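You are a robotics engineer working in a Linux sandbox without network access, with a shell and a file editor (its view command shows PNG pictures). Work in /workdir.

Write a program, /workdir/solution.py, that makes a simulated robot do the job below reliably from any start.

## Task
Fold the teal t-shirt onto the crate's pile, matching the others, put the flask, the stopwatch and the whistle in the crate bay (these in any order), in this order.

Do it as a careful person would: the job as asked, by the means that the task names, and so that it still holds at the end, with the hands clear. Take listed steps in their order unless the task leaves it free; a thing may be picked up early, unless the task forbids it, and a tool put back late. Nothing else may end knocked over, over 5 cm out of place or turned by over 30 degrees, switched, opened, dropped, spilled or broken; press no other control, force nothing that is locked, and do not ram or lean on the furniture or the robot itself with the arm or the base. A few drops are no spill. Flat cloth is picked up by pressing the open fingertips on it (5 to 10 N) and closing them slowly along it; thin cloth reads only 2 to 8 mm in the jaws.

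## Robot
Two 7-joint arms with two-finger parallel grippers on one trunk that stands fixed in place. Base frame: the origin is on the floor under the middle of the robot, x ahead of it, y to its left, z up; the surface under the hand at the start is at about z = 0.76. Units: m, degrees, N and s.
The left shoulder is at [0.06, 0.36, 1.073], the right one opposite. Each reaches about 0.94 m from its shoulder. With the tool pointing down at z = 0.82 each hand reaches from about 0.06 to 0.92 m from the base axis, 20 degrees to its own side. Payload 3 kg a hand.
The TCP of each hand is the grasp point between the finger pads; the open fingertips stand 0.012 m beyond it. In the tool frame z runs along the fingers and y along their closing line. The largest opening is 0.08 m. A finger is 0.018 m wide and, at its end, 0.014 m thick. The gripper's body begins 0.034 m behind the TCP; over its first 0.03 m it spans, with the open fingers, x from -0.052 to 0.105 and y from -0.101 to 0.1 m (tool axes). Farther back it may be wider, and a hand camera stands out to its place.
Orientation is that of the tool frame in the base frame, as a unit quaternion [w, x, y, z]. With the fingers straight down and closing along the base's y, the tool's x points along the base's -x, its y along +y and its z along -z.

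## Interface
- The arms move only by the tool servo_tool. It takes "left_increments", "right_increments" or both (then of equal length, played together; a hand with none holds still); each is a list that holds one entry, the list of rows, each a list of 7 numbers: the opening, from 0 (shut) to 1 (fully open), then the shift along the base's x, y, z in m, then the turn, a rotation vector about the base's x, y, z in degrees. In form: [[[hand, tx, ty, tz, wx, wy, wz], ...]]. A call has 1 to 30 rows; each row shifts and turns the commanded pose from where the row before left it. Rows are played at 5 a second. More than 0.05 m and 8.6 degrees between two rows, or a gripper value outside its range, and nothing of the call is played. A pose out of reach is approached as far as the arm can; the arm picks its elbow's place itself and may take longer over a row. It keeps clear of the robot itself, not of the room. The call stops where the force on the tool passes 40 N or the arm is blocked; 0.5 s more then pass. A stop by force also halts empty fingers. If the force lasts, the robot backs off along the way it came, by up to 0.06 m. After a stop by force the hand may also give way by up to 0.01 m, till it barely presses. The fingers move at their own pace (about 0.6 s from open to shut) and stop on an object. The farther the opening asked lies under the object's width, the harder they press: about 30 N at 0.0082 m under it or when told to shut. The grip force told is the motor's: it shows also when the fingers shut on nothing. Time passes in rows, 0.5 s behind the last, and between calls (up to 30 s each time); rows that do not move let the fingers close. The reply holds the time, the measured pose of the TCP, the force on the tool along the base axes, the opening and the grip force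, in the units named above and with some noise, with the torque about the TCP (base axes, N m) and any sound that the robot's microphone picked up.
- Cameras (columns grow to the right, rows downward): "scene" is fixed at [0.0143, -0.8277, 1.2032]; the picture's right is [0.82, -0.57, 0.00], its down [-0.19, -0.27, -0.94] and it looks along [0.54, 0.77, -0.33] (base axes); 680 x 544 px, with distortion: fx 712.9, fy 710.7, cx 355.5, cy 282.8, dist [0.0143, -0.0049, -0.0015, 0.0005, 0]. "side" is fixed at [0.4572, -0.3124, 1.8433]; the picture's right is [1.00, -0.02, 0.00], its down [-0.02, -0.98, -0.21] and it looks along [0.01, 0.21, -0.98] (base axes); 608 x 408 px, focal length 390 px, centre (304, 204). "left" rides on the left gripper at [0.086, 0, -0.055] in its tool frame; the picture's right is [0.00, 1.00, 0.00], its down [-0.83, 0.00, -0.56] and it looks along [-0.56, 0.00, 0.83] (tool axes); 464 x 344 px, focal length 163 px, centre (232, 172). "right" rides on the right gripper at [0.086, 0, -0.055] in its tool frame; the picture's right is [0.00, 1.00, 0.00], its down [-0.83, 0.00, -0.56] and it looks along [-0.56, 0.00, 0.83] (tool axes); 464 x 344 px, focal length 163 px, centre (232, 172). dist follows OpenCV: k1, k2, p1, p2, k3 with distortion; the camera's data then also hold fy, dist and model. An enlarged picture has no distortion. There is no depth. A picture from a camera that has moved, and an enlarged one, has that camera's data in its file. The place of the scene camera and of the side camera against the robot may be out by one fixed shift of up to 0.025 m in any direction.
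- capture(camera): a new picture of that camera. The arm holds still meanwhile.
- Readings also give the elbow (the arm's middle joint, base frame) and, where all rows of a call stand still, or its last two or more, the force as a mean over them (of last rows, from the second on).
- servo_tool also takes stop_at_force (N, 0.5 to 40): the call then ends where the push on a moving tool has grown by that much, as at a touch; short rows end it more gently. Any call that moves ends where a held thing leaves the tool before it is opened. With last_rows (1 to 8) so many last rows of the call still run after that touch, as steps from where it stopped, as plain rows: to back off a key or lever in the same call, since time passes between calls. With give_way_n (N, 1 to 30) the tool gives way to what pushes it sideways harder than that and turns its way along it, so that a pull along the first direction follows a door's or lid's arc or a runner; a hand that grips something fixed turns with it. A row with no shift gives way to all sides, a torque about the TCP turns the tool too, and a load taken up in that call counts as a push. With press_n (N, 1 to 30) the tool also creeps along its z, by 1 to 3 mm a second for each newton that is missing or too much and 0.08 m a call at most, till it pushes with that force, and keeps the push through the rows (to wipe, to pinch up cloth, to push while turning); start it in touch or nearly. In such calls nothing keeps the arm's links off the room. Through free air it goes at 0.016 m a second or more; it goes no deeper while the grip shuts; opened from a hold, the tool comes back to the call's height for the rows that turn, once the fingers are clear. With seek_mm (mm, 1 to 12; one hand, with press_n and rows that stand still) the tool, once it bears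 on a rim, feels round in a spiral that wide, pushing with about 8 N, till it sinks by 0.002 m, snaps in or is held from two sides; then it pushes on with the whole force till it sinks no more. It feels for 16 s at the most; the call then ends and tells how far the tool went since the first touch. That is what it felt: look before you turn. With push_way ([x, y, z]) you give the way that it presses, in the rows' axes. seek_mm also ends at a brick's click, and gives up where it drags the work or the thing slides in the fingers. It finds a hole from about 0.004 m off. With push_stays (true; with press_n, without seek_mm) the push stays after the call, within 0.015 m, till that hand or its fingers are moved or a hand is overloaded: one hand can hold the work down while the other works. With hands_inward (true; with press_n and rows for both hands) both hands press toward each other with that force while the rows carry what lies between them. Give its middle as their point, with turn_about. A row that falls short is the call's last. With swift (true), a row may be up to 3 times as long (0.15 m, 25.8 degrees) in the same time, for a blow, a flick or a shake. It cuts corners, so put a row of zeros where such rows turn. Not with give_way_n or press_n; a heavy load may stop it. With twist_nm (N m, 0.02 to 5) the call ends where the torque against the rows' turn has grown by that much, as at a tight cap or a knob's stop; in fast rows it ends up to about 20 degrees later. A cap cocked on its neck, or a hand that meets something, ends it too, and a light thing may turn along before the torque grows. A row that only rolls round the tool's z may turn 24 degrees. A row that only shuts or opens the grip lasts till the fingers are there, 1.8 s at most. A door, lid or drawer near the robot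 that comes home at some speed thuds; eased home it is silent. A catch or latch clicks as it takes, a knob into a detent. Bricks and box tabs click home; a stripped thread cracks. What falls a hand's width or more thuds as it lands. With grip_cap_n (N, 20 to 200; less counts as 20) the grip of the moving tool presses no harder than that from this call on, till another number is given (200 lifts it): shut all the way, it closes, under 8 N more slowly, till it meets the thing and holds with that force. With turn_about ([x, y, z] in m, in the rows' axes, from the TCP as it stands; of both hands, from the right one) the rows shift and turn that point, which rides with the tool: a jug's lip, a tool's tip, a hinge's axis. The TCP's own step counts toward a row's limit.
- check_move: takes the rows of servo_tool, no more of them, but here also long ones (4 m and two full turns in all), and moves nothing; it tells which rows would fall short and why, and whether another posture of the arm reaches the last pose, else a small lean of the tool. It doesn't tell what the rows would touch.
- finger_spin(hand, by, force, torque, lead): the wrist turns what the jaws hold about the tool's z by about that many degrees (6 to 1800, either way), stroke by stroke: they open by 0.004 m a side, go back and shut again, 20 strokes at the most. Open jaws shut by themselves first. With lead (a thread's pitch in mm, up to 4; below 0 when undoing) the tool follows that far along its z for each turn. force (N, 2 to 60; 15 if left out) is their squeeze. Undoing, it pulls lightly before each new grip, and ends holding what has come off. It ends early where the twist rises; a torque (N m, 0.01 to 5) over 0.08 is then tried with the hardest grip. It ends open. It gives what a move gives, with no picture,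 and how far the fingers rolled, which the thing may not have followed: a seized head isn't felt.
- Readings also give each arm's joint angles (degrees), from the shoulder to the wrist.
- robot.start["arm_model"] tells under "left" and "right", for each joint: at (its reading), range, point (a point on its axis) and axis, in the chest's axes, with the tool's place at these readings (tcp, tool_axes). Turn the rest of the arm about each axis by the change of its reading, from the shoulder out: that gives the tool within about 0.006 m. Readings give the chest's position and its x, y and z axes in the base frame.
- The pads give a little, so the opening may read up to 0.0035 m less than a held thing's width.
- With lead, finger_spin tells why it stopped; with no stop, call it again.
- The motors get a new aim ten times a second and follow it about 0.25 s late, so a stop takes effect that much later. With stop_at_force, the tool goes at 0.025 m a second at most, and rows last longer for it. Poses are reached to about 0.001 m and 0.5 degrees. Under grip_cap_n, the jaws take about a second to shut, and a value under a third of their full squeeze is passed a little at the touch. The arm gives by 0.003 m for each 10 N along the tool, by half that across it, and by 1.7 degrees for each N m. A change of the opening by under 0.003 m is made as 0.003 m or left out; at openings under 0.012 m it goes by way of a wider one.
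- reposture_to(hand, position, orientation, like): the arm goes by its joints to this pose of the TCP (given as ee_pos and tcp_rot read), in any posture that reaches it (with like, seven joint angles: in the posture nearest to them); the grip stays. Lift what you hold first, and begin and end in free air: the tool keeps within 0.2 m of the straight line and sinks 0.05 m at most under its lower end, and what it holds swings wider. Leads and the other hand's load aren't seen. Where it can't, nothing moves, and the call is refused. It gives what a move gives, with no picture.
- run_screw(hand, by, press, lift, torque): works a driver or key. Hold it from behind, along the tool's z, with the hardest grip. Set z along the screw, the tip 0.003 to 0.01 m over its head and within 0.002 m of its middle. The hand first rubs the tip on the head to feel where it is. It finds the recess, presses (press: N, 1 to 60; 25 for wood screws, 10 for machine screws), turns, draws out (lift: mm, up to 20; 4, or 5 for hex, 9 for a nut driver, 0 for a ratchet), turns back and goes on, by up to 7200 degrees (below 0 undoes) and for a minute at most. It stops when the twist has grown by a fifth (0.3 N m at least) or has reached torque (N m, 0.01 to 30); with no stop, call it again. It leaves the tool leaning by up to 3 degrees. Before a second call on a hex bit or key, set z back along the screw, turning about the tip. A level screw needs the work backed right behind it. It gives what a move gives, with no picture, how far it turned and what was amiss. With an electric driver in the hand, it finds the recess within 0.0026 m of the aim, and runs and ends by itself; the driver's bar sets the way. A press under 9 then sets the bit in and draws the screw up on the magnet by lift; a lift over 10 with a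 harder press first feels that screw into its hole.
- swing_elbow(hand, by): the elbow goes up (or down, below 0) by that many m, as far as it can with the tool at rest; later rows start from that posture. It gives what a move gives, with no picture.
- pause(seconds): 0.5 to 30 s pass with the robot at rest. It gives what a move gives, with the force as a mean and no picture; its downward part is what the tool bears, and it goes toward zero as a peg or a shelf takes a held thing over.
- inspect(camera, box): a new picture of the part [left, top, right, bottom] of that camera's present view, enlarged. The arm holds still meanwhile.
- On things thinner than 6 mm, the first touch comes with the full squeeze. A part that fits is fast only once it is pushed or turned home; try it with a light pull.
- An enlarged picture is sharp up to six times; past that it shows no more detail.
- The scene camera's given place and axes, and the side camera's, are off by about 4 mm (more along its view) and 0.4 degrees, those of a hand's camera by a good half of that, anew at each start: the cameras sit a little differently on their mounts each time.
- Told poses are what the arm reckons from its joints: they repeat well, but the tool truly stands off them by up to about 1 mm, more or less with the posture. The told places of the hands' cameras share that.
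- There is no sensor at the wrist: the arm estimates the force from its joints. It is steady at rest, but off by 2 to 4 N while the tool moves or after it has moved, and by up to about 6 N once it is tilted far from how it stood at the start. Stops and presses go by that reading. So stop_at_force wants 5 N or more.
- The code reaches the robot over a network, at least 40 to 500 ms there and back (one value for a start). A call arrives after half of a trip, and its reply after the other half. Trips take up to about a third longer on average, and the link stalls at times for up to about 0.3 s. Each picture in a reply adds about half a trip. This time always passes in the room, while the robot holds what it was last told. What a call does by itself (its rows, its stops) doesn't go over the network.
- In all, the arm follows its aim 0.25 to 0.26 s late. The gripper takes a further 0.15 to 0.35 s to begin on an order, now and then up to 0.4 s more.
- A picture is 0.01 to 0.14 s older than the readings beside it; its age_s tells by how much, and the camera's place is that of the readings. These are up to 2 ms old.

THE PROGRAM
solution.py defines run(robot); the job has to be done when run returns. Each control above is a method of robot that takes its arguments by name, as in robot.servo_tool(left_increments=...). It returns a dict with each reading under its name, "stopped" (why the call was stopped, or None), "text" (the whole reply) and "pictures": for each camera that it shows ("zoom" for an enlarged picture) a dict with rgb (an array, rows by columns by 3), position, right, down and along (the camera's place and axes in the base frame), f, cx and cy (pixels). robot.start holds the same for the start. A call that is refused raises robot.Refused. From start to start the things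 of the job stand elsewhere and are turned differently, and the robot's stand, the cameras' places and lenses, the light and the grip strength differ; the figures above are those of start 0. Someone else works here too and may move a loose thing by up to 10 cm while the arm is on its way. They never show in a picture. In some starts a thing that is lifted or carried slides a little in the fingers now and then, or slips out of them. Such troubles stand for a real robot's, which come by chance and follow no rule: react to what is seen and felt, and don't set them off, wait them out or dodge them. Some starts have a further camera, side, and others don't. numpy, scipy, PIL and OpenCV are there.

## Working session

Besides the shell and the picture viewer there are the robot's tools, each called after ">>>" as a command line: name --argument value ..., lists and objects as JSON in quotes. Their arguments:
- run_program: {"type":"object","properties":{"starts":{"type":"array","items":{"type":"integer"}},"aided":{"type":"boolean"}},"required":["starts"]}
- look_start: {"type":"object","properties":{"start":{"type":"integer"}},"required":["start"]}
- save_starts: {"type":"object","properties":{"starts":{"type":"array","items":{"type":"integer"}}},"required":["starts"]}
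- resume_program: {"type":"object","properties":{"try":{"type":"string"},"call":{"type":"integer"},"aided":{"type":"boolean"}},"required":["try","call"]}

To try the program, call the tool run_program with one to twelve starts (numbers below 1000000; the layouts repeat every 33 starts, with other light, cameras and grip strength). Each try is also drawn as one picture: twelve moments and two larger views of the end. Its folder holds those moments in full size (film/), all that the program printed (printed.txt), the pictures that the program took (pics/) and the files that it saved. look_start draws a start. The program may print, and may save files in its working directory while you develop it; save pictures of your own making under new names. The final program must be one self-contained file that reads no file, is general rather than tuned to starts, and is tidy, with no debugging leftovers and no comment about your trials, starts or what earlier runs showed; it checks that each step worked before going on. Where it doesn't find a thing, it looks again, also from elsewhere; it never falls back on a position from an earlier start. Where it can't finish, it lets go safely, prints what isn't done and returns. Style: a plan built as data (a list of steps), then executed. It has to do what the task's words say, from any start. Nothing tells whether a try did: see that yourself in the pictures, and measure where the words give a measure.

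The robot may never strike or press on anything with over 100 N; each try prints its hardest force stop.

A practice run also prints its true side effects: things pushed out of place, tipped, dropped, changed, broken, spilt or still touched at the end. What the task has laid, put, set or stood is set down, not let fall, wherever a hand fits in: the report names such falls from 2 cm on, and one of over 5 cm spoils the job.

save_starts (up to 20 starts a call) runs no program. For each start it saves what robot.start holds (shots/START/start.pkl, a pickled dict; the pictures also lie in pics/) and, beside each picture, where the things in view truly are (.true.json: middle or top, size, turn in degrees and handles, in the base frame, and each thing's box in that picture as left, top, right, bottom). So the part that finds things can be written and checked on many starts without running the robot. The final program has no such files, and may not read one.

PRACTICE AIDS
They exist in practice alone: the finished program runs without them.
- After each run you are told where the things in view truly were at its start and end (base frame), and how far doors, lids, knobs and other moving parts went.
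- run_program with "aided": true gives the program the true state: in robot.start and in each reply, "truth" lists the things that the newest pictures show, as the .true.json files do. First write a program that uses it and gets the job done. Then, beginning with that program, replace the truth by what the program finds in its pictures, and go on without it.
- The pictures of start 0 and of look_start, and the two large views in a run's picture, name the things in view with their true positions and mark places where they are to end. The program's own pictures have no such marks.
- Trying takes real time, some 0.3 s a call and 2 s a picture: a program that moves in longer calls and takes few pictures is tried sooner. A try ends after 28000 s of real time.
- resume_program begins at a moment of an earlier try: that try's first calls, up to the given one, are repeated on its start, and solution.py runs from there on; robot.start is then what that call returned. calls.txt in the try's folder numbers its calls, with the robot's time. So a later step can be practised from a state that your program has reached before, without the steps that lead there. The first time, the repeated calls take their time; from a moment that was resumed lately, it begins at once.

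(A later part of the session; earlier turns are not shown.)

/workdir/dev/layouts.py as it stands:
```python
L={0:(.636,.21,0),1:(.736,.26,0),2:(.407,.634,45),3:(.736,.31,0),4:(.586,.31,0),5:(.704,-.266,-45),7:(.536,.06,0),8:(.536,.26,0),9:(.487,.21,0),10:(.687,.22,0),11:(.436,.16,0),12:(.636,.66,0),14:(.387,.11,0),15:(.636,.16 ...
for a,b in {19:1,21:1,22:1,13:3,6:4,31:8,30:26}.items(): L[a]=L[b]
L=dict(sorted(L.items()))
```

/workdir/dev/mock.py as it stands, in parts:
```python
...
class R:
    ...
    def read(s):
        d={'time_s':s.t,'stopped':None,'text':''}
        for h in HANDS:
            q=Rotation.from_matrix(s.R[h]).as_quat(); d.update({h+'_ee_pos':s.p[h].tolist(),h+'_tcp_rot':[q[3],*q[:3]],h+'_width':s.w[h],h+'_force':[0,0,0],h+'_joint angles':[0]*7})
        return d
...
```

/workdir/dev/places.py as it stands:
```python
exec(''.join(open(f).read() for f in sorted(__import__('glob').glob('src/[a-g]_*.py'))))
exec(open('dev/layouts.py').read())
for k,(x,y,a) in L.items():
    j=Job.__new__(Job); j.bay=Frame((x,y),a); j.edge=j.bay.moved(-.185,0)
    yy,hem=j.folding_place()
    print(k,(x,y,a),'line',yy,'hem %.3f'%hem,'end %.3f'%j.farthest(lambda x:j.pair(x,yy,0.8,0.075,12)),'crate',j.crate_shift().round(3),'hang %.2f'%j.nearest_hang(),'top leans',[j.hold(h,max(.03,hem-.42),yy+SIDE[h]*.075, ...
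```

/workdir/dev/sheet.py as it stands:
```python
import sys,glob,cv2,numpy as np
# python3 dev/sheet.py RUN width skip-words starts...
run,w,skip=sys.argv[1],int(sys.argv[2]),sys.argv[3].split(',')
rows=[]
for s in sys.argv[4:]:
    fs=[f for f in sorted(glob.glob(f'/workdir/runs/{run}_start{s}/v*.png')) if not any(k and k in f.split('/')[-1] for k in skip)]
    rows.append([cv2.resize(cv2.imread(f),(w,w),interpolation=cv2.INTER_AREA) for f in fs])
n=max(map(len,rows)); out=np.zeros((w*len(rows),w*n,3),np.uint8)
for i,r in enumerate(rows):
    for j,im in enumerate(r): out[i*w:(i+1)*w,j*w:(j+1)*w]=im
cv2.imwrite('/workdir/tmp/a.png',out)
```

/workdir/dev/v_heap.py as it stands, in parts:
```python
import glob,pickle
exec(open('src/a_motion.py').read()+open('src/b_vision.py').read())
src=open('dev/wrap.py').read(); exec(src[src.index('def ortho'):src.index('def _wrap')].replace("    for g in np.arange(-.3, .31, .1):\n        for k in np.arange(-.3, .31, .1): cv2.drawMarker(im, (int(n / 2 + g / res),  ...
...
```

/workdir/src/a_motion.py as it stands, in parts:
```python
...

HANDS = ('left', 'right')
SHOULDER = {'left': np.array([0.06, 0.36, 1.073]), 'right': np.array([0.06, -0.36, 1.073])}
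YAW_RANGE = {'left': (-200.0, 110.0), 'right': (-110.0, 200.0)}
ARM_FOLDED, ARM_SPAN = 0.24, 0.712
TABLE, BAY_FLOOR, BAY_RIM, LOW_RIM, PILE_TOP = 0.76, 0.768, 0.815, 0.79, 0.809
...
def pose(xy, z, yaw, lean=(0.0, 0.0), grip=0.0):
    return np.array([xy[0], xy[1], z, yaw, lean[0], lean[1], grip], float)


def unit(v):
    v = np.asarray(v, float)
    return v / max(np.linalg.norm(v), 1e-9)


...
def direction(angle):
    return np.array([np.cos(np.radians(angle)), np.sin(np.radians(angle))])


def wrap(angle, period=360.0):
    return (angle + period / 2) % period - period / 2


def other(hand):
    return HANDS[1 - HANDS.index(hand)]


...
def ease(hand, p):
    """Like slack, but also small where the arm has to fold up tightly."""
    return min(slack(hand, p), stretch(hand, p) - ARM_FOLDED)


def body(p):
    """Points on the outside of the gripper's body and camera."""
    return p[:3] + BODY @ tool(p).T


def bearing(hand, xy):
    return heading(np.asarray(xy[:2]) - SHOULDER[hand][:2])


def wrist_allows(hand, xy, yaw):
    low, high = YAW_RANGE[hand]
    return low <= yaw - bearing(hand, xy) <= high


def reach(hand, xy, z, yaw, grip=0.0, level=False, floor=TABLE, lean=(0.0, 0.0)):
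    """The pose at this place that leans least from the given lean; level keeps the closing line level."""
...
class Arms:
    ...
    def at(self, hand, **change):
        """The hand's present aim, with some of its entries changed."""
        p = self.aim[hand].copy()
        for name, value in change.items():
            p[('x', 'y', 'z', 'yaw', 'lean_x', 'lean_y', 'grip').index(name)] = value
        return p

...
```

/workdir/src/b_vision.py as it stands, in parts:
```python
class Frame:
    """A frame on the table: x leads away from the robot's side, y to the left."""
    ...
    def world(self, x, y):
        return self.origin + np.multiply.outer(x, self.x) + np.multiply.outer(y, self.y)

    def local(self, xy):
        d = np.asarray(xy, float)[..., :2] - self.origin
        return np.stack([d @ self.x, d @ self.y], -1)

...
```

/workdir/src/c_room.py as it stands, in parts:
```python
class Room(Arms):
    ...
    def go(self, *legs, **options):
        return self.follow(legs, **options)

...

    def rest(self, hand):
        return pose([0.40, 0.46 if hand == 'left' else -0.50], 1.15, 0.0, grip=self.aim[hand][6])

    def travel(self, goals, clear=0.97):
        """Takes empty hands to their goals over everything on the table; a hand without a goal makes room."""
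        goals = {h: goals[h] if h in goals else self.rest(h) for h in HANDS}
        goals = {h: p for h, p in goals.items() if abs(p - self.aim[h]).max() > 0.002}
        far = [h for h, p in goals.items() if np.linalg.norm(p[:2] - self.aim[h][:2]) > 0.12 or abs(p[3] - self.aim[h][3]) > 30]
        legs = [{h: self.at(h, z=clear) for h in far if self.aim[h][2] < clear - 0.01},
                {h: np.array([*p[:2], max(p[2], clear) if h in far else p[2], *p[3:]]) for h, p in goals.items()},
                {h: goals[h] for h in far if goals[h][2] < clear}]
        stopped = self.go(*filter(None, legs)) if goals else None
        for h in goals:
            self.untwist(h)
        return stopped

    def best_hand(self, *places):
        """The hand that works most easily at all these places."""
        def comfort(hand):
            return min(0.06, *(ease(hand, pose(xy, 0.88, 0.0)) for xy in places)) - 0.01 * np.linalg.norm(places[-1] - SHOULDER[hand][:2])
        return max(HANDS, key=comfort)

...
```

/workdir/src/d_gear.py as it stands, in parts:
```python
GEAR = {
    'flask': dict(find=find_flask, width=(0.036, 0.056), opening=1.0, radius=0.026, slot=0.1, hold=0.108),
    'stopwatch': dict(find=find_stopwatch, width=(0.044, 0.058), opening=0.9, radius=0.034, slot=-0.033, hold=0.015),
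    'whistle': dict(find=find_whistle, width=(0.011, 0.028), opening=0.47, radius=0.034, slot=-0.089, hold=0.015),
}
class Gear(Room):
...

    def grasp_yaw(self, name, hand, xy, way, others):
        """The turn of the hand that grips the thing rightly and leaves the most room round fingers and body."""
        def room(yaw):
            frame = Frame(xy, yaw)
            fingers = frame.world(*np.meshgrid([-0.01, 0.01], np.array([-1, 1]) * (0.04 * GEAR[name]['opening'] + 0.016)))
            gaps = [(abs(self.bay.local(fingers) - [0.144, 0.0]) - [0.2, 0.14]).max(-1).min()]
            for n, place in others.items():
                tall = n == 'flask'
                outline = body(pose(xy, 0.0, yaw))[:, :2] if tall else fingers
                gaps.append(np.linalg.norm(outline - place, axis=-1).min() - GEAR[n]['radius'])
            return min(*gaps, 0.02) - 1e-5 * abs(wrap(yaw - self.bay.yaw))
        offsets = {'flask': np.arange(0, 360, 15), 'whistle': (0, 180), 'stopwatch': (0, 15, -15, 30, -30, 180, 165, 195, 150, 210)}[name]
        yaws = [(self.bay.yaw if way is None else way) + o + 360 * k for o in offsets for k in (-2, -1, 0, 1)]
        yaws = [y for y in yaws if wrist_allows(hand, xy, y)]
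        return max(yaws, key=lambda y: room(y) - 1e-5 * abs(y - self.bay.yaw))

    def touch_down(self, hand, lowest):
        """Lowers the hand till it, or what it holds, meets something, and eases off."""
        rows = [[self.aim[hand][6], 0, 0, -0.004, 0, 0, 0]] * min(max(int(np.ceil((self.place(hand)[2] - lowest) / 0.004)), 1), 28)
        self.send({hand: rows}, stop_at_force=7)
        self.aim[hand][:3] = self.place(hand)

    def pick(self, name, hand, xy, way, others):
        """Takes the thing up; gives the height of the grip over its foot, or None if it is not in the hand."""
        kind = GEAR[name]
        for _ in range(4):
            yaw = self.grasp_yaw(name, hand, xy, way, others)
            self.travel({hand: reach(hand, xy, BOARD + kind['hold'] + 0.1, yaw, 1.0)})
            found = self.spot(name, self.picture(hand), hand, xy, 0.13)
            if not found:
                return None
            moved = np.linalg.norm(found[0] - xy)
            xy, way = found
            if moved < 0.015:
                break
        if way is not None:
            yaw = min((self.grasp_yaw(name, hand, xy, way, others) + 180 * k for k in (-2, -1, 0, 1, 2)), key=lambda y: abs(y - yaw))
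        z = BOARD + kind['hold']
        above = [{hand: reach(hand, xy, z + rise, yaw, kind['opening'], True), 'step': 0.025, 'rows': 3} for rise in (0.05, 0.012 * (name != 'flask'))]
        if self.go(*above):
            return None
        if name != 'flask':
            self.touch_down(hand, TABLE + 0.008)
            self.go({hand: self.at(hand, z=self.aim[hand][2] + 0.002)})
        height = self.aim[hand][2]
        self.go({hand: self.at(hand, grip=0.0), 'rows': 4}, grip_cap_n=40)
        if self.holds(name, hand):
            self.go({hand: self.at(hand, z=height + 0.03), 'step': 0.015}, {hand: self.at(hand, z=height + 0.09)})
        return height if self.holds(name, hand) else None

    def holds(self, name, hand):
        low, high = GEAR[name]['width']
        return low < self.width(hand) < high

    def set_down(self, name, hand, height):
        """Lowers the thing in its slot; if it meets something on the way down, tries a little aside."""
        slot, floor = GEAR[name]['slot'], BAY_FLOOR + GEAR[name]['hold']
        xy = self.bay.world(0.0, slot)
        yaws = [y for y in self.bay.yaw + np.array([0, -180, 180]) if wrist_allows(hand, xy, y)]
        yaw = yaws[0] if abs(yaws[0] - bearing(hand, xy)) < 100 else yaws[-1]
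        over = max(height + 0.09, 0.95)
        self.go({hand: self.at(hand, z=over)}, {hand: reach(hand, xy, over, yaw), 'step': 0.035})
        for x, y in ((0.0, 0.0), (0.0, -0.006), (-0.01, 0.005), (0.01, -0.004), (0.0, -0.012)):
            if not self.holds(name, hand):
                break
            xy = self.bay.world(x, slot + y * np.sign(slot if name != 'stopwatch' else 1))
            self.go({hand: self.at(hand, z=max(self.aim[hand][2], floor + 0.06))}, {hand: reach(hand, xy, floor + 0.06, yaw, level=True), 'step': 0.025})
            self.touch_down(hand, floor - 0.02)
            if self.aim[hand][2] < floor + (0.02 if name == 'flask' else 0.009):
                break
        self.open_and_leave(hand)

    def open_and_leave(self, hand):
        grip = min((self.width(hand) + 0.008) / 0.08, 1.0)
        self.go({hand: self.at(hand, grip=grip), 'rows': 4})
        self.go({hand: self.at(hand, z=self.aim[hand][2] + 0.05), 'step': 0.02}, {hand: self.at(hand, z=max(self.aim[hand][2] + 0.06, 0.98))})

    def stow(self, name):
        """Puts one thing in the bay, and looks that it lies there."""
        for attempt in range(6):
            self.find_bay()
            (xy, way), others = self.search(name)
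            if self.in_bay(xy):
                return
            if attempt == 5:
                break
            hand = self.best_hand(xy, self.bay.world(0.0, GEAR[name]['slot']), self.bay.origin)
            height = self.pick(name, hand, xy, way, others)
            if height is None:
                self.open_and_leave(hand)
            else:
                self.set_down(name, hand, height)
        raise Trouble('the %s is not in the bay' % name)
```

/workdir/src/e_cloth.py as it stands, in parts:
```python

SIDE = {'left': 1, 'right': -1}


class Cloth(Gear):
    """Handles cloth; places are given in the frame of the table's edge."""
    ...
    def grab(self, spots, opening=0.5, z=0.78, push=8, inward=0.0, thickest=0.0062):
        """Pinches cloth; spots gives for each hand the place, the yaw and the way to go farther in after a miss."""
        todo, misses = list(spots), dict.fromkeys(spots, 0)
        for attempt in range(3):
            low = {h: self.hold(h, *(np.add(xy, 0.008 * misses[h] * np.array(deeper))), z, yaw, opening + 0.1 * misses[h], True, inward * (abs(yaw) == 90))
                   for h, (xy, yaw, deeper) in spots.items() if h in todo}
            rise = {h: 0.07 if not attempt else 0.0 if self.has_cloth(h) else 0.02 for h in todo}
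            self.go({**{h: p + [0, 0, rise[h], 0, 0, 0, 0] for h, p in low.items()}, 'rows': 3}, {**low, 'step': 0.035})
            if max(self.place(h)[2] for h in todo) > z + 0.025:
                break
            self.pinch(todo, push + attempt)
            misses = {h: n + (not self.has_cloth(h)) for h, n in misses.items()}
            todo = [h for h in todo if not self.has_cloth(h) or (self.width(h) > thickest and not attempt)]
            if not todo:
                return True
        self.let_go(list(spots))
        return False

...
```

```bash
cd /workdir; python3 - <<'E'
import re
def sub(f,a,b):
    s=open(f).read(); assert s.count(a)==1,(f,a,s.count(a)); open(f,'w').write(s.replace(a,b))
f='src/c_room.py'
sub(f,'''    def rest(self, hand):
        return pose([0.40, 0.46 if hand == 'left' else -0.50], 1.15, 0.0, grip=self.aim[hand][6])
''','''    def rest(self, hand, busy=0.0):
        """A pose out of the way of the other hand, which works at y = busy."""
        out = np.clip(0.5 + SIDE[hand] * busy, 0.48, 0.78)
        return pose([0.55 - 0.3 * out, SIDE[hand] * out], 1.15, 0.0, grip=self.aim[hand][6])
''')
sub(f,"goals = {h: goals[h] if h in goals else self.rest(h) for h in HANDS}","goals = {h: goals[h] if h in goals else self.rest(h, round(goals[other(h)][1], 1)) for h in HANDS}")
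sub(f,'''    def best_hand(self, *places):''','''    def best_hand(self, *places, measure=ease):''')
sub(f,"*(ease(hand, pose(xy, 0.88, 0.0)) for xy in places))","*(measure(hand, pose(xy, 0.88, 0.0)) for xy in places))")
sub('src/e_cloth.py',"SIDE = {'left': 1, 'right': -1}\n\n\n","")
sub('src/a_motion.py',"HANDS = ('left', 'right')\n","HANDS = ('left', 'right')\nSIDE = {'left': 1, 'right': -1}\n")
f='src/d_gear.py'
s=open(f).read()
i=s.index("    def grasp_yaw"); j=s.index("    def touch_down")
s=s[:i]+'''    def grasp_yaw(self, name, hand, xy, way, others):
        """The turn of the hand that grips the thing rightly and leaves the most room round fingers and body."""
        def room(yaw):
            frame = Frame(xy, yaw)
            fingers = frame.world(*np.meshgrid([-0.01, 0.01], np.array([-1, 1]) * (0.04 * GEAR[name]['opening'] + 0.016)))
            gaps = [(abs(self.bay.local(fingers) - [0.144, 0.0]) - [0.2, 0.14]).max(-1).min()]
            for n, place in others.items():
                tall = n == 'flask'
                outline = body(pose(xy, 0.0, yaw))[:, :2] if tall else fingers
                gaps.append(np.linalg.norm(outline - place, axis=-1).min() - GEAR[n]['radius'])
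            return min(*gaps, 0.02) - 1e-5 * abs(wrap(yaw - self.bay.yaw))
        if way is None:
            return bearing(hand, xy)
        offsets = (0, 180) if name == 'whistle' else (0, 15, -15, 30, -30, 180, 165, 195, 150, 210)
        yaws = [way + o + 360 * k for o in offsets for k in (-2, -1, 0, 1)]
        yaws = [y for y in yaws if wrist_allows(hand, xy, y)]
        return max(yaws, key=lambda y: room(y) - 1e-5 * abs(y - self.bay.yaw))

'''+s[j:]
open(f,'w').write(s)
sub(f,'"""Takes the thing up; gives the height of the grip over its foot, or None if it is not in the hand."""','"""Takes the thing up; gives the pose at which it was gripped, or None if it is not in the hand."""')
sub(f,'''        height = self.aim[hand][2]
        self.go({hand: self.at(hand, grip=0.0), 'rows': 4}, grip_cap_n=40)
        if self.holds(name, hand):
            self.go({hand: self.at(hand, z=height + 0.03), 'step': 0.015}, {hand: self.at(hand, z=height + 0.09)})
        return height if self.holds(name, hand) else None
''','''        taken = self.at(hand, grip=0.0)
        self.go({hand: taken, 'rows': 4}, grip_cap_n=40)
        if self.holds(name, hand):
            self.go({hand: raised(taken, 0.03), 'step': 0.015}, {hand: raised(taken, 0.09)})
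        return taken if self.holds(name, hand) else None
''')
s=open(f).read()
i=s.index("    def set_down"); j=s.index("    def open_and_leave")
s=s[:i]+'''    def set_down(self, name, hand, taken):
        """Lowers the thing in its slot as level as it lay; if it meets something, tries a little aside, and at last takes it back."""
        slot, floor = GEAR[name]['slot'], BAY_FLOOR + GEAR[name]['hold']
        xy = self.bay.world(0.0, slot)
        yaws = [y for y in self.bay.yaw + np.array([0, -180, 180]) if wrist_allows(hand, xy, y)]
        yaw = yaws[0] if abs(yaws[0] - bearing(hand, xy)) < 100 else yaws[-1]
        lean, over = taken[4:6] @ direction(taken[3]) * direction(yaw), max(taken[2] + 0.09, 0.95)
        self.go({hand: self.at(hand, z=over)}, {hand: reach(hand, xy, over, yaw, lean=lean), 'step': 0.035})
        for x, y in ((0.0, 0.0), (0.0, -0.006), (-0.01, 0.005), (0.01, -0.004), (0.0, -0.012)):
            if not self.holds(name, hand):
                break
            xy = self.bay.world(x, slot + y * np.sign(slot if name != 'stopwatch' else 1))
            above = reach(hand, xy, floor + 0.06, yaw, level=True, lean=lean)
            if not self.go({hand: self.at(hand, z=max(self.aim[hand][2], above[2]))}, {hand: above, 'step': 0.025}):
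                self.touch_down(hand, floor - 0.02)
                if self.aim[hand][2] < floor + (0.02 if name == 'flask' else 0.009):
                    break
        else:
            self.go({hand: self.at(hand, z=over)}, {hand: raised(taken, over - taken[2])}, {hand: raised(taken, 0.03)})
            self.touch_down(hand, taken[2] - 0.01)
        self.open_and_leave(hand)

'''+s[j:]
open(f,'w').write(s)
sub(f,'''self.bay.world(0.0, GEAR[name]['slot']), self.bay.origin)
            height = self.pick(name, hand, xy, way, others)
            if height is None:
                self.open_and_leave(hand)
            else:
                self.set_down(name, hand, height)''','''self.bay.world(0.0, GEAR[name]['slot']), self.bay.origin, measure=slack if way is None else ease)
            taken = self.pick(name, hand, xy, way, others)
            if taken is None:
                self.open_and_leave(hand)
            else:
                self.set_down(name, hand, taken)''')
sub('src/a_motion.py','''def unit(v):''','''def raised(p, by):
    return p + [0, 0, by, 0, 0, 0, 0]


def unit(v):''')
sub('src/e_cloth.py',"h: p + [0, 0, rise[h], 0, 0, 0, 0] for","h: raised(p, rise[h]) for")
E
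grep -n "rest(" src/*.py; python3 dev/sheet.py 020 230 survey,find_bay,search,stow 19 10 0 4
```

```text
src/c_room.py:25:    def rest(self, hand, busy=0.0):
src/c_room.py:32:        goals = {h: goals[h] if h in goals else self.rest(h, round(goals[other(h)][1], 1)) for h in HANDS}
src/f_shirt.py:70:            self.go({other(hand): self.rest(other(hand))})
```

View /workdir/tmp/a.png

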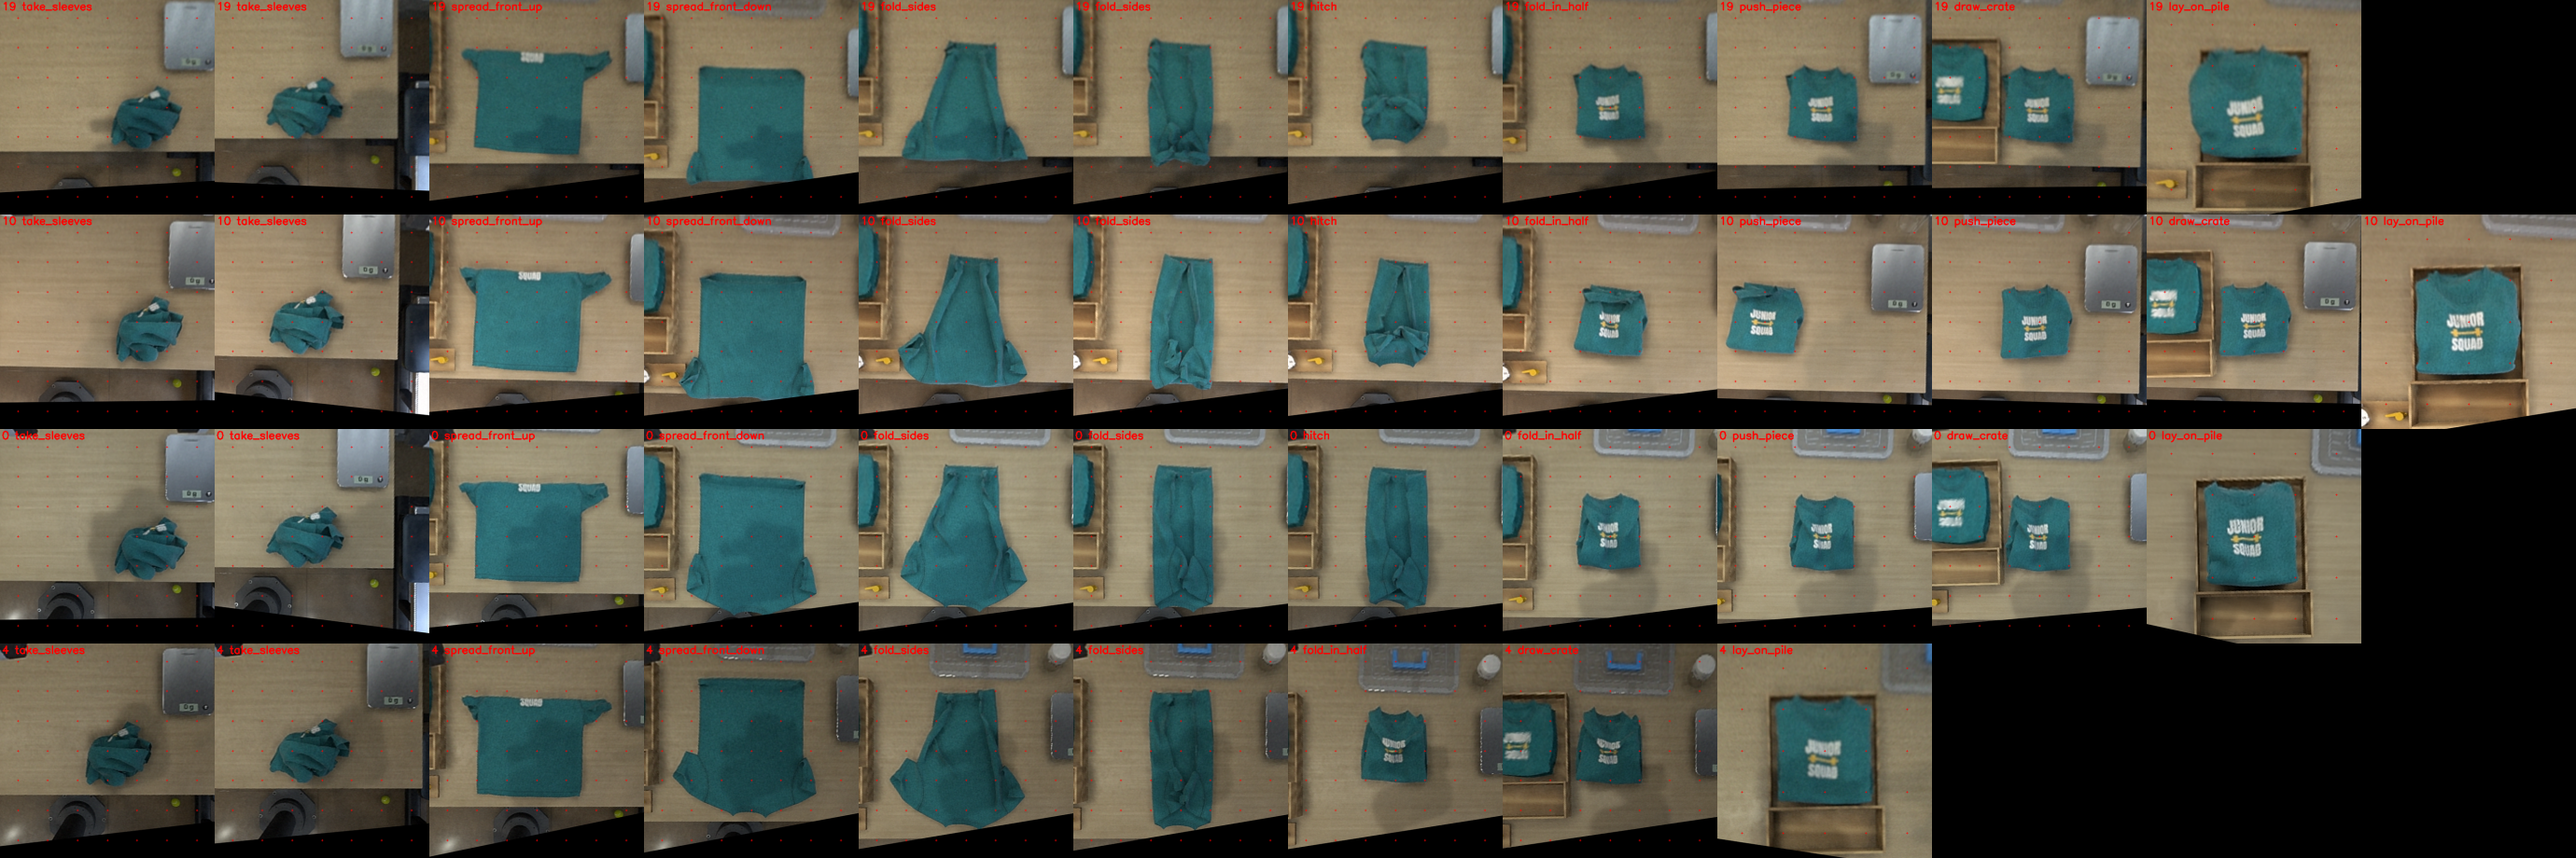

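```bash
cd /workdir; sed -n '/> fold_sides/,/> return_crate/p' runs/020_start19/log.txt | cut -c1-250 | grep -v "untwist"; python3 dev/places.py 2>/dev/null | head -40
```

```text
 1344  93.1 > fold_sides
 1345  93.1 > fold_over (np.float64(0.3060000000000005), np.float64(-0.25599999999999945)) (np.float64(0.3060000000000005), np.float64(-0.36799999999999977))
 1353 101.6     24  r [0.859, 0.005, 0.96] w0.0400 f[0.8, 1.4, -0.2] j3 22
 1360 105.0     5  r [0.859, 0.003, 0.781] w0.0400 f[1.3, 2.5, 0.2] j3 -14
 1451 114.1     11  r [0.86, 0.004, 0.777] w0.0031 f[1.4, 1.8, 7.8] j3 -14
 1451 114.1 PINCH right w0.0031 z0.7768 lean[38. -0.] yaw180
 1483 116.5     8  r [0.859, -0.109, 0.783] w0.0031 f[0.6, 3.2, 4.2] j3 6
 1512 119.0     6  r [0.859, -0.108, 0.856] w0.0322 f[0.8, 0.8, 0.2] j3 6
 1512 119.0 > fold_over (np.float64(0.3060000000000005), np.float64(-0.5839999999999997)) (np.float64(0.3060000000000005), np.float64(-0.4719999999999994))
 1522 125.7     27  r [0.859, -0.324, 0.97] w0.0411 f[1.1, 0.3, -0.2] j3 -19
 1524 126.6     1  r [0.859, -0.324, 0.96] w0.0411 f[0.6, 0.6, 0.8] j3 -19
 1532 130.1     5  r [0.859, -0.324, 0.78] w0.0411 f[0.3, 1.2, 0.0] j3 -0
 1565 133.4     11  r [0.86, -0.323, 0.774] w0.0000 f[0.1, 1.9, 8.2] j3 -0
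 1565 133.4 PINCH right w0.0000 z0.7742 lean[2. 0.] yaw0
 1583 134.9     4  r [0.858, -0.317, 0.777] w0.0481 f[1.4, 0.8, 0.5] j3 -0
 1625 138.7     11  r [0.859, -0.316, 0.774] w0.0034 f[1.1, 1.9, 8.8] j3 -0
 1625 138.7 PINCH right w0.0034 z0.7741 lean[2. 0.] yaw0
 1651 140.7     6  r [0.858, -0.213, 0.782] w0.0034 f[1.0, 0.5, 1.2] j3 -0
 1691 143.4     6  r [0.858, -0.212, 0.855] w0.0322 f[1.7, 1.0, -0.8] j3 -0
 1695 146.1     10  r [0.678, -0.165, 1.2] w0.0801 f[1.6, 0.0, 0.1] j3 3
 1697 146.1 SEEN x [-0.004, 0.376] y [-0.216, -0.612] sides [[-212, -612], [-246, -562], [-294, -536], [-324, -520], [-356, -518]] print 0 
 1697 146.1 > fold_over (np.float64(0.028000000000000524), np.float64(-0.21999999999999903)) (0.027, np.float64(-0.42400000000000015))
 1700 149.1     8  r [0.581, 0.039, 0.96] w0.0400 f[1.8, 1.2, 0.3] j3 8
 1706 150.8     5  r [0.582, 0.041, 0.78] w0.0400 f[0.4, 1.7, 1.7] j3 6
 1759 155.2     11  r [0.582, 0.04, 0.777] w0.0034 f[2.0, -1.4, 8.0] j3 6
 1759 155.2 PINCH right w0.0034 z0.7767 lean[0. 0.] yaw0
 1792 157.9     10  r [0.579, -0.164, 0.784] w0.0034 f[1.1, 2.4, 1.7] j3 4
 1819 160.2     6  r [0.58, -0.164, 0.857] w0.0315 f[1.6, 1.6, -0.6] j3 5
 1819 160.2 > fold_over (np.float64(0.028000000000000524), np.float64(-0.6039999999999994)) (0.027, np.float64(-0.4319999999999998))
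 1823 162.7     8  r [0.582, -0.344, 0.96] w0.0395 f[1.0, 1.6, -0.4] j3 -2
 1829 164.5     5  r [0.58, -0.344, 0.78] w0.0395 f[1.1, 0.4, 0.6] j3 -1
 1880 168.8     11  r [0.582, -0.344, 0.776] w0.0034 f[1.0, 2.3, 7.4] j3 -1
 1880 168.8 PINCH right w0.0034 z0.7761 lean[0. 0.] yaw0
 1914 171.3     9  r [0.579, -0.172, 0.782] w0.0034 f[1.7, -0.8, 0.7] j3 1
 2063 183.3     6  r [0.58, -0.172, 0.856] w0.0322 f[1.0, 1.0, -0.8] j3 1
 2074 185.8     8  r [0.679, -0.167, 1.201] w0.0801 f[0.1, 0.3, -0.3] j3 2
 2075 185.8 SEEN x [-0.004, 0.382] y [-0.314, -0.526] sides [[-318, -512], [-316, -524], [-312, -526], [-320, -524], [-316, -516]] print 0 
 2075 185.8 > tuck
 2075 185.8 > fold_in_half
 2075 185.8 > hitch
 2080 189.6     13  l [0.588, -0.016, 0.96] w0.0385 f[-0.8, -0.8, -0.9] j3 16 r [0.588, -0.305, 0.96] w0.0400 f[0.4, 0.6, -0.2] j3 2
 2095 192.1     5  l [0.587, -0.075, 0.784] w0.0385 f[0.6, 0.3, 1.0] j3 14 r [0.587, -0.245, 0.783] w0.0400 f[1.7, -0.4, 0.2] j3 8
 2224 201.7     11  l [0.587, -0.075, 0.778] w0.0075 f[-1.0, 0.9, 8.0] j3 14 r [0.589, -0.245, 0.778] w0.0068 f[0.8, 0.3, 8.0] j3 8
 2224 201.7 PINCH left w0.0075 z0.7783 lean[ -0. -12.] yaw-90 right w0.0068 z0.7776 lean[ 0. 12.] yaw90
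 2246 203.2     4  l [0.588, -0.075, 0.779] w0.0398 f[1.3, -0.2, 2.5] j3 14 r [0.587, -0.244, 0.779] w0.0403 f[-0.2, 0.1, -0.2] j3 8
 2331 212.6     11  l [0.589, -0.075, 0.778] w0.0039 f[0.2, 0.0, 8.9] j3 14 r [0.588, -0.245, 0.777] w0.0073 f[-0.2, 0.5, 7.7] j3 8
 2331 212.6 PINCH left w0.0039 z0.7780 lean[ -0. -12.] yaw-90 right w0.0073 z0.7768 lean[ 0. 12.] yaw90
 2390 215.0     8  l [0.729, -0.074, 0.795] w0.0039 f[0.3, -1.4, -1.0] j3 13 r [0.729, -0.245, 0.796] w0.0039 f[-0.4, 0.4, 0.4] j3 5
 2492 217.3     6  l [0.731, -0.075, 0.87] w0.0317 f[1.1, -0.9, -0.6] j3 14 r [0.73, -0.245, 0.87] w0.0322 f[0.5, 0.1, -0.9] j3 5
 2501 222.4     17  l [0.401, 0.46, 1.15] w0.0317 f[-0.4, 0.2, -0.2] j3 -6 r [0.679, -0.167, 1.2] w0.0801 f[0.8, 2.2, 0.4] j3 -6
 2504 222.4 SEEN x [0.054, 0.38] y [-0.312, -0.526] sides [[-324, -505], [-314, -524], [-318, -528], [-324, -524], [-310, -520]] print 0 
 2511 226.9     13  l [0.627, -0.012, 0.959] w0.0426 f[0.9, -0.8, 1.2] j3 12 r [0.634, -0.295, 0.959] w0.0434 f[0.8, 1.1, 0.2] j3 -2
 2531 228.7     5  l [0.628, -0.074, 0.784] w0.0426 f[0.1, 1.0, -0.3] j3 11 r [0.634, -0.235, 0.784] w0.0434 f[0.4, 1.0, 0.4] j3 2
 2672 238.0     11  l [0.629, -0.073, 0.776] w0.0026 f[0.5, -1.2, 7.9] j3 11 r [0.636, -0.236, 0.777] w0.0070 f[2.1, 0.9, 8.3] j3 2
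 2672 238.0 PINCH left w0.0026 z0.7764 lean[ -0. -12.] yaw-90 right w0.0070 z0.7768 lean[ 0. 12.] yaw90
 2692 239.6     4  r [0.632, -0.235, 0.779] w0.0442 f[1.5, 0.1, -0.6] j3 3
 2752 244.5     11  r [0.634, -0.235, 0.777] w0.0031 f[1.3, 0.7, 8.0] j3 3
 2752 244.5 PINCH right w0.0031 z0.7771 lean[ 0. 12.] yaw90
 2836 251.2     25  l [0.828, -0.079, 0.795] w0.0026 f[-0.9, -1.4, 1.1] j3 14 r [0.828, -0.242, 0.795] w0.0031 f[0.3, 1.5, -1.2] j3 6
 2873 254.5     6  l [0.83, -0.078, 0.87] w0.0325 f[1.4, -1.6, -0.6] j3 14 r [0.83, -0.241, 0.87] w0.0320 f[1.1, 0.4, 0.1] j3 6
 2890 259.7     18  l [0.4, 0.46, 1.15] w0.0325 f[0.0, -1.4, 0.6] j3 -4 r [0.699, -0.167, 1.2] w0.0798 f[1.8, 0.6, -0.8] j3 -6
 2891 259.7 SEEN x [0.081, 0.315] y [-0.31, -0.532] sides [[-312, -534], [-316, -530], [-316, -528], [-314, -528], [-308, -522]] print 985 [0.183, -0.414]
 2891 259.7 > draw_crate
 2891 259.7 > crate_shift
 2892 259.7 = crate_shift [-0.12362462 -0.32      ]
 2892 259.7 > push_piece -0.17
 2897 264.3     14  r [0.748, -0.231, 0.86] w0.0798 f[-0.5, 0.5, -0.6] j3 2
 2908 265.9     3  r [0.748, -0.231, 0.79] w0.0798 f[0.3, 0.8, 0.6] j3 2
 2968 269.8     16  r [0.747, -0.401, 0.784] w0.0798 f[1.5, 3.1, 3.5] j3 2
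 2984 271.3     3  r [0.747, -0.402, 0.878] w0.0798 f[1.3, 1.1, -1.4] j3 3
 2990 275.0     14  r [0.706, -0.332, 1.201] w0.0798 f[0.4, 0.4, -0.6] j3 -6
 2992 275.0 SEEN x [0.08, 0.316] y [-0.473, -0.697] sides [[-473, -695], [-477, -697], [-479, -697], [-477, -695], [-469, -691]] print 1117 [0.185, -0.58]
 2992 275.0 > slide_crate
 3000 281.5     23  l [0.718, 0.398, 1.0] w0.0325 f[0.5, -1.8, -0.9] j3 -10 r [0.401, -0.5, 1.15] w0.0798 f[1.3, 1.6, -1.1] j3 -16
 3003 283.7     7  l [0.72, 0.397, 0.804] w0.0325 f[-0.7, -1.3, 0.1] j3 -6
 3007 285.4     3  l [0.72, 0.397, 0.803] w0.0060 f[-0.4, -3.0, 1.1] j3 -6
 3048 291.1     25  l [0.597, 0.077, 0.803] w0.0060 f[4.7, -2.0, 2.1] j3 -12
 3064 294.7     9  l [0.595, 0.077, 0.999] w0.0322 f[2.3, -2.1, -0.5] j3 -13
 3064 294.7 > find_bay
 3072 300.8     23  l [0.401, 0.46, 1.15] w0.0322 f[0.1, -0.8, -1.4] j3 -15 r [0.637, -0.062, 1.141] w0.0798 f[0.9, 1.7, -1.2] j3 10
 3074 300.8 bay [0.62, -0.061] 1.0
 3079 304.3     6  r [0.709, -0.325, 1.2] w0.0798 f[1.1, 0.7, -0.4] j3 0
 3080 304.3 SEEN x [0.081, 0.317] y [-0.472, -0.696] sides [[-472, -696], [-474, -698], [-476, -696], [-475, -696], [-470, -690]] print 1114 [0.186, -0.581]
 3080 304.3 > lay_on_pile
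 3086 309.4     16  l [0.657, -0.174, 0.96] w0.0491 f[0.3, -0.2, -0.1] j3 7 r [0.641, -0.476, 0.96] w0.0512 f[1.4, 1.0, 0.4] j3 4
 3099 311.3     5 stopped in row 5 (left hand): the force on the tool passed its limit at 40 N (the readings are from after the stop); the commanded pose is now the measured one l [0.656, -0.233, 0.807] w0.0491 f[2.6, -1.1, 0.9] j3 12 r [0.642, -0.41
 3099 311.3 STOPPED stopped in row 5 (left hand): the force on the tool passed its limit at 40 N (the readings are from after the stop); the commanded pose is now the measured one {'left': [0.011, 0.002], 'right': [0.21, 0.203]} ['stops so far: 1, th
 3225 320.1     11 stopped in row 9 (right hand): the held thing left the tool; the commanded pose is now the measured one l [0.656, -0.233, 0.804] w0.0101 f[-1.0, -0.7, 3.4] j3 11 r [0.644, -0.415, 0.781] w0.0104 f[0.7, 1.3, 3.5] j3 8
 3225 320.1 PINCH left w0.0101 z0.8040 lean[  0. -23.] yaw-90 right w0.0104 z0.7814 lean[-0. 12.] yaw90
 3254 322.4     4  l [0.657, -0.234, 0.802] w0.0499 f[-4.5, 2.1, 24.0] j3 10 r [0.642, -0.415, 0.784] w0.0497 f[1.4, 0.0, -1.1] j3 8
 3356 330.8     11  l [0.656, -0.234, 0.806] w0.0000 f[-1.8, 0.9, 9.2] j3 12 r [0.645, -0.415, 0.78] w0.0078 f[4.9, 1.3, 9.8] j3 8
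 3356 330.8 PINCH left w0.0000 z0.8057 lean[  0. -24.] yaw-90 right w0.0078 z0.7802 lean[ 0. 12.] yaw90
 3375 332.6     4 stopped in row 4 (left hand): the force on the tool passed its limit at 40 N (the readings are from after the stop); the commanded pose is now the measured one l [0.666, -0.234, 0.805] w0.0580 f[1.5, -0.3, -1.1] j3 11
 3375 332.6 STOPPED stopped in row 4 (left hand): the force on the tool passed its limit at 40 N (the readings are from after the stop); the commanded pose is now the measured one {'left': [0.002, -0.001], 'right': []} ['stops so far: 2, the hardest 
 3465 341.4     11  l [0.666, -0.235, 0.804] w0.0060 f[1.2, -0.2, 10.7] j3 11
 3465 341.4 PINCH left w0.0060 z0.8036 lean[  2. -22.] yaw-89
 3534 347.7     27  l [0.935, 0.038, 1.03] w0.0044 f[-1.8, -2.8, -1.2] j3 25 r [0.936, -0.14, 1.036] w0.0070 f[0.8, 0.9, -0.3] j3 11
 3590 351.7     15  l [0.706, 0.036, 0.839] w0.0039 f[3.0, -0.6, 1.3] j3 12 r [0.71, -0.146, 0.838] w0.0068 f[2.4, 1.9, 0.5] j3 10
 3622 354.2     6  l [0.707, 0.035, 0.907] w0.0320 f[1.1, -0.1, -1.3] j3 13 r [0.71, -0.145, 0.907] w0.0317 f[1.9, 0.6, -1.1] j3 10
 3628 358.6     14  l [0.4, 0.459, 1.15] w0.0320 f[0.9, 0.0, -1.0] j3 -3 r [0.697, -0.081, 1.15] w0.0801 f[0.8, 0.6, -1.1] j3 -1
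 3629 358.6 > return_crate
0 (0.636, 0.21, 0) line -0.39 hem 0.411 end 0.363 crate [-0.015 -0.18 ] hang 0.01 top leans [[-0.0, -12.0], [0.0, 12.0]]
1 (0.736, 0.26, 0) line -0.42 hem 0.319 end 0.275 crate [-0.124 -0.32 ] hang 0.01 top leans [[-0.0, -12.0], [0.0, 12.0]]
2 (0.407, 0.634, 45) line -0.45 hem 0.130 end 0.130 crate [-0.13 -0.32] hang 0.01 top leans [[8.0, -8.0], [8.0, -8.0]]
3 (0.736, 0.31, 0) line -0.45 hem 0.308 end 0.286 crate [-0.107 -0.32 ] hang 0.01 top leans [[-0.0, -12.0], [0.0, 12.0]]
4 (0.586, 0.31, 0) line -0.45 hem 0.459 end 0.435 crate [ 0.   -0.18] hang 0.01 top leans [[-0.0, -12.0], [0.0, 12.0]]
5 (0.704, -0.266, -45) line -0.45 hem 0.132 end 0.130 crate [-0.13 -0.32] hang 0.01 top leans [[-16.0, -16.0], [16.0, 16.0]]
6 (0.586, 0.31, 0) line -0.45 hem 0.459 end 0.435 crate [ 0.   -0.18] hang 0.01 top leans [[-0.0, -12.0], [0.0, 12.0]]
7 (0.536, 0.06, 0) line -0.39 hem 0.424 end 0.343 crate [0. 0.] hang 0.01 top leans [[-0.0, -12.0], [0.0, 12.0]]
8 (0.536, 0.26, 0) line -0.45 hem 0.469 end 0.457 crate [ 0.   -0.04] hang 0.01 top leans [[-0.0, -12.0], [0.0, 12.0]]
9 (0.487, 0.21, 0) line -0.45 hem 0.474 end 0.470 crate [0. 0.] hang 0.02 top leans [[-0.0, -12.0], [0.0, 22.0]]
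10 (0.687, 0.22, 0) line -0.39 hem 0.365 end 0.321 crate [-0.091 -0.32 ] hang 0.01 top leans [[-0.0, -12.0], [0.0, 12.0]]
11 (0.436, 0.16, 0) line -0.45 hem 0.500 end 0.479 crate [0. 0.] hang 0.07 top leans [[-0.0, -12.0], [0.0, 22.0]]
12 (0.636, 0.66, 0) line -0.55 hem 0.442 end 0.400 crate [-0.13 -0.32] hang 0.01 top leans [[-0.0, -12.0], [0.0, 12.0]]
13 (0.736, 0.31, 0) line -0.45 hem 0.308 end 0.286 crate [-0.107 -0.32 ] hang 0.01 top leans [[-0.0, -12.0], [0.0, 12.0]]
14 (0.387, 0.11, 0) line -0.45 hem 0.500 end 0.482 crate [0. 0.] hang 0.12 top leans [[-0.0, -12.0], [0.0, 22.0]]
15 (0.636, 0.16, 0) line -0.39 hem 0.385 end 0.328 crate [ 0.   -0.16] hang 0.01 top leans [[-0.0, -12.0], [0.0, 12.0]]
16 (0.686, 0.26, 0) line -0.45 hem 0.358 end 0.306 crate [-0.073 -0.32 ] hang 0.01 top leans [[-0.0, -12.0], [0.0, 12.0]]
17 (0.686, 0.21, 0) line -0.39 hem 0.361 end 0.314 crate [-0.095 -0.32 ] hang 0.01 top leans [[-0.0, -12.0], [0.0, 12.0]]
18 (0.486, 0.2, 0) line -0.45 hem 0.474 end 0.464 crate [0. 0.] hang 0.02 top leans [[-0.0, -12.0], [0.0, 22.0]]
19 (0.736, 0.26, 0) line -0.42 hem 0.319 end 0.275 crate [-0.124 -0.32 ] hang 0.01 top leans [[-0.0, -12.0], [0.0, 12.0]]
20 (0.436, 0.06, 0) line -0.42 hem 0.500 end 0.415 crate [0. 0.] hang 0.07 top leans [[-0.0, -12.0], [0.0, 22.0]]
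21 (0.736, 0.26, 0) line -0.42 hem 0.319 end 0.275 crate [-0.124 -0.32 ] hang 0.01 top leans [[-0.0, -12.0], [0.0, 12.0]]
22 (0.736, 0.26, 0) line -0.42 hem 0.319 end 0.275 crate [-0.124 -0.32 ] hang 0.01 top leans [[-0.0, -12.0], [0.0, 12.0]]
23 (0.586, 0.21, 0) line -0.39 hem 0.462 end 0.413 crate [ 0.   -0.08] hang 0.01 top leans [[-0.0, -12.0], [0.0, 12.0]]
24 (0.686, 0.41, 0) line -0.42 hem 0.383 end 0.391 crate [-0.087 -0.32 ] hang 0.01 top leans [[-0.0, -12.0], [0.0, 12.0]]
25 (0.74, -0.3, -45) line -0.45 hem 0.130 end 0.130 crate [-0.13 -0.32] hang 0.01 top leans [[-16.0, -16.0], [16.0, 16.0]]
26 (0.636, 0.26, 0) line -0.45 hem 0.407 end 0.358 crate [-0.015 -0.18 ] hang 0.01 top leans [[-0.0, -12.0], [0.0, 12.0]]
27 (0.386, 0.01, 0) line -0.42 hem 0.500 end 0.404 crate [0. 0.] hang 0.12 top leans [[-0.0, -12.0], [0.0, 22.0]]
28 (0.436, -0.14, 0) line -0.39 hem 0.312 end 0.148 crate [0. 0.] hang 0.07 top leans [[-0.0, -18.0], [0.0, 12.0]]
29 (0.436, 0.26, 0) line -0.45 hem 0.500 end 0.558 crate [0. 0.] hang 0.07 top leans [[-0.0, -12.0], [0.0, 12.0]]
30 (0.636, 0.26, 0) line -0.45 hem 0.407 end 0.358 crate [-0.015 -0.18 ] hang 0.01 top leans [[-0.0, -12.0], [0.0, 12.0]]
31 (0.536, 0.26, 0) line -0.45 hem 0.469 end 0.457 crate [ 0.   -0.04] hang 0.01 top leans [[-0.0, -12.0], [0.0, 12.0]]
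32 (0.486, 0.31, 0) line -0.45 hem 0.474 end 0.536 crate [ 0.   -0.02] hang 0.02 top leans [[-0.0, -12.0], [0.0, 12.0]]
```

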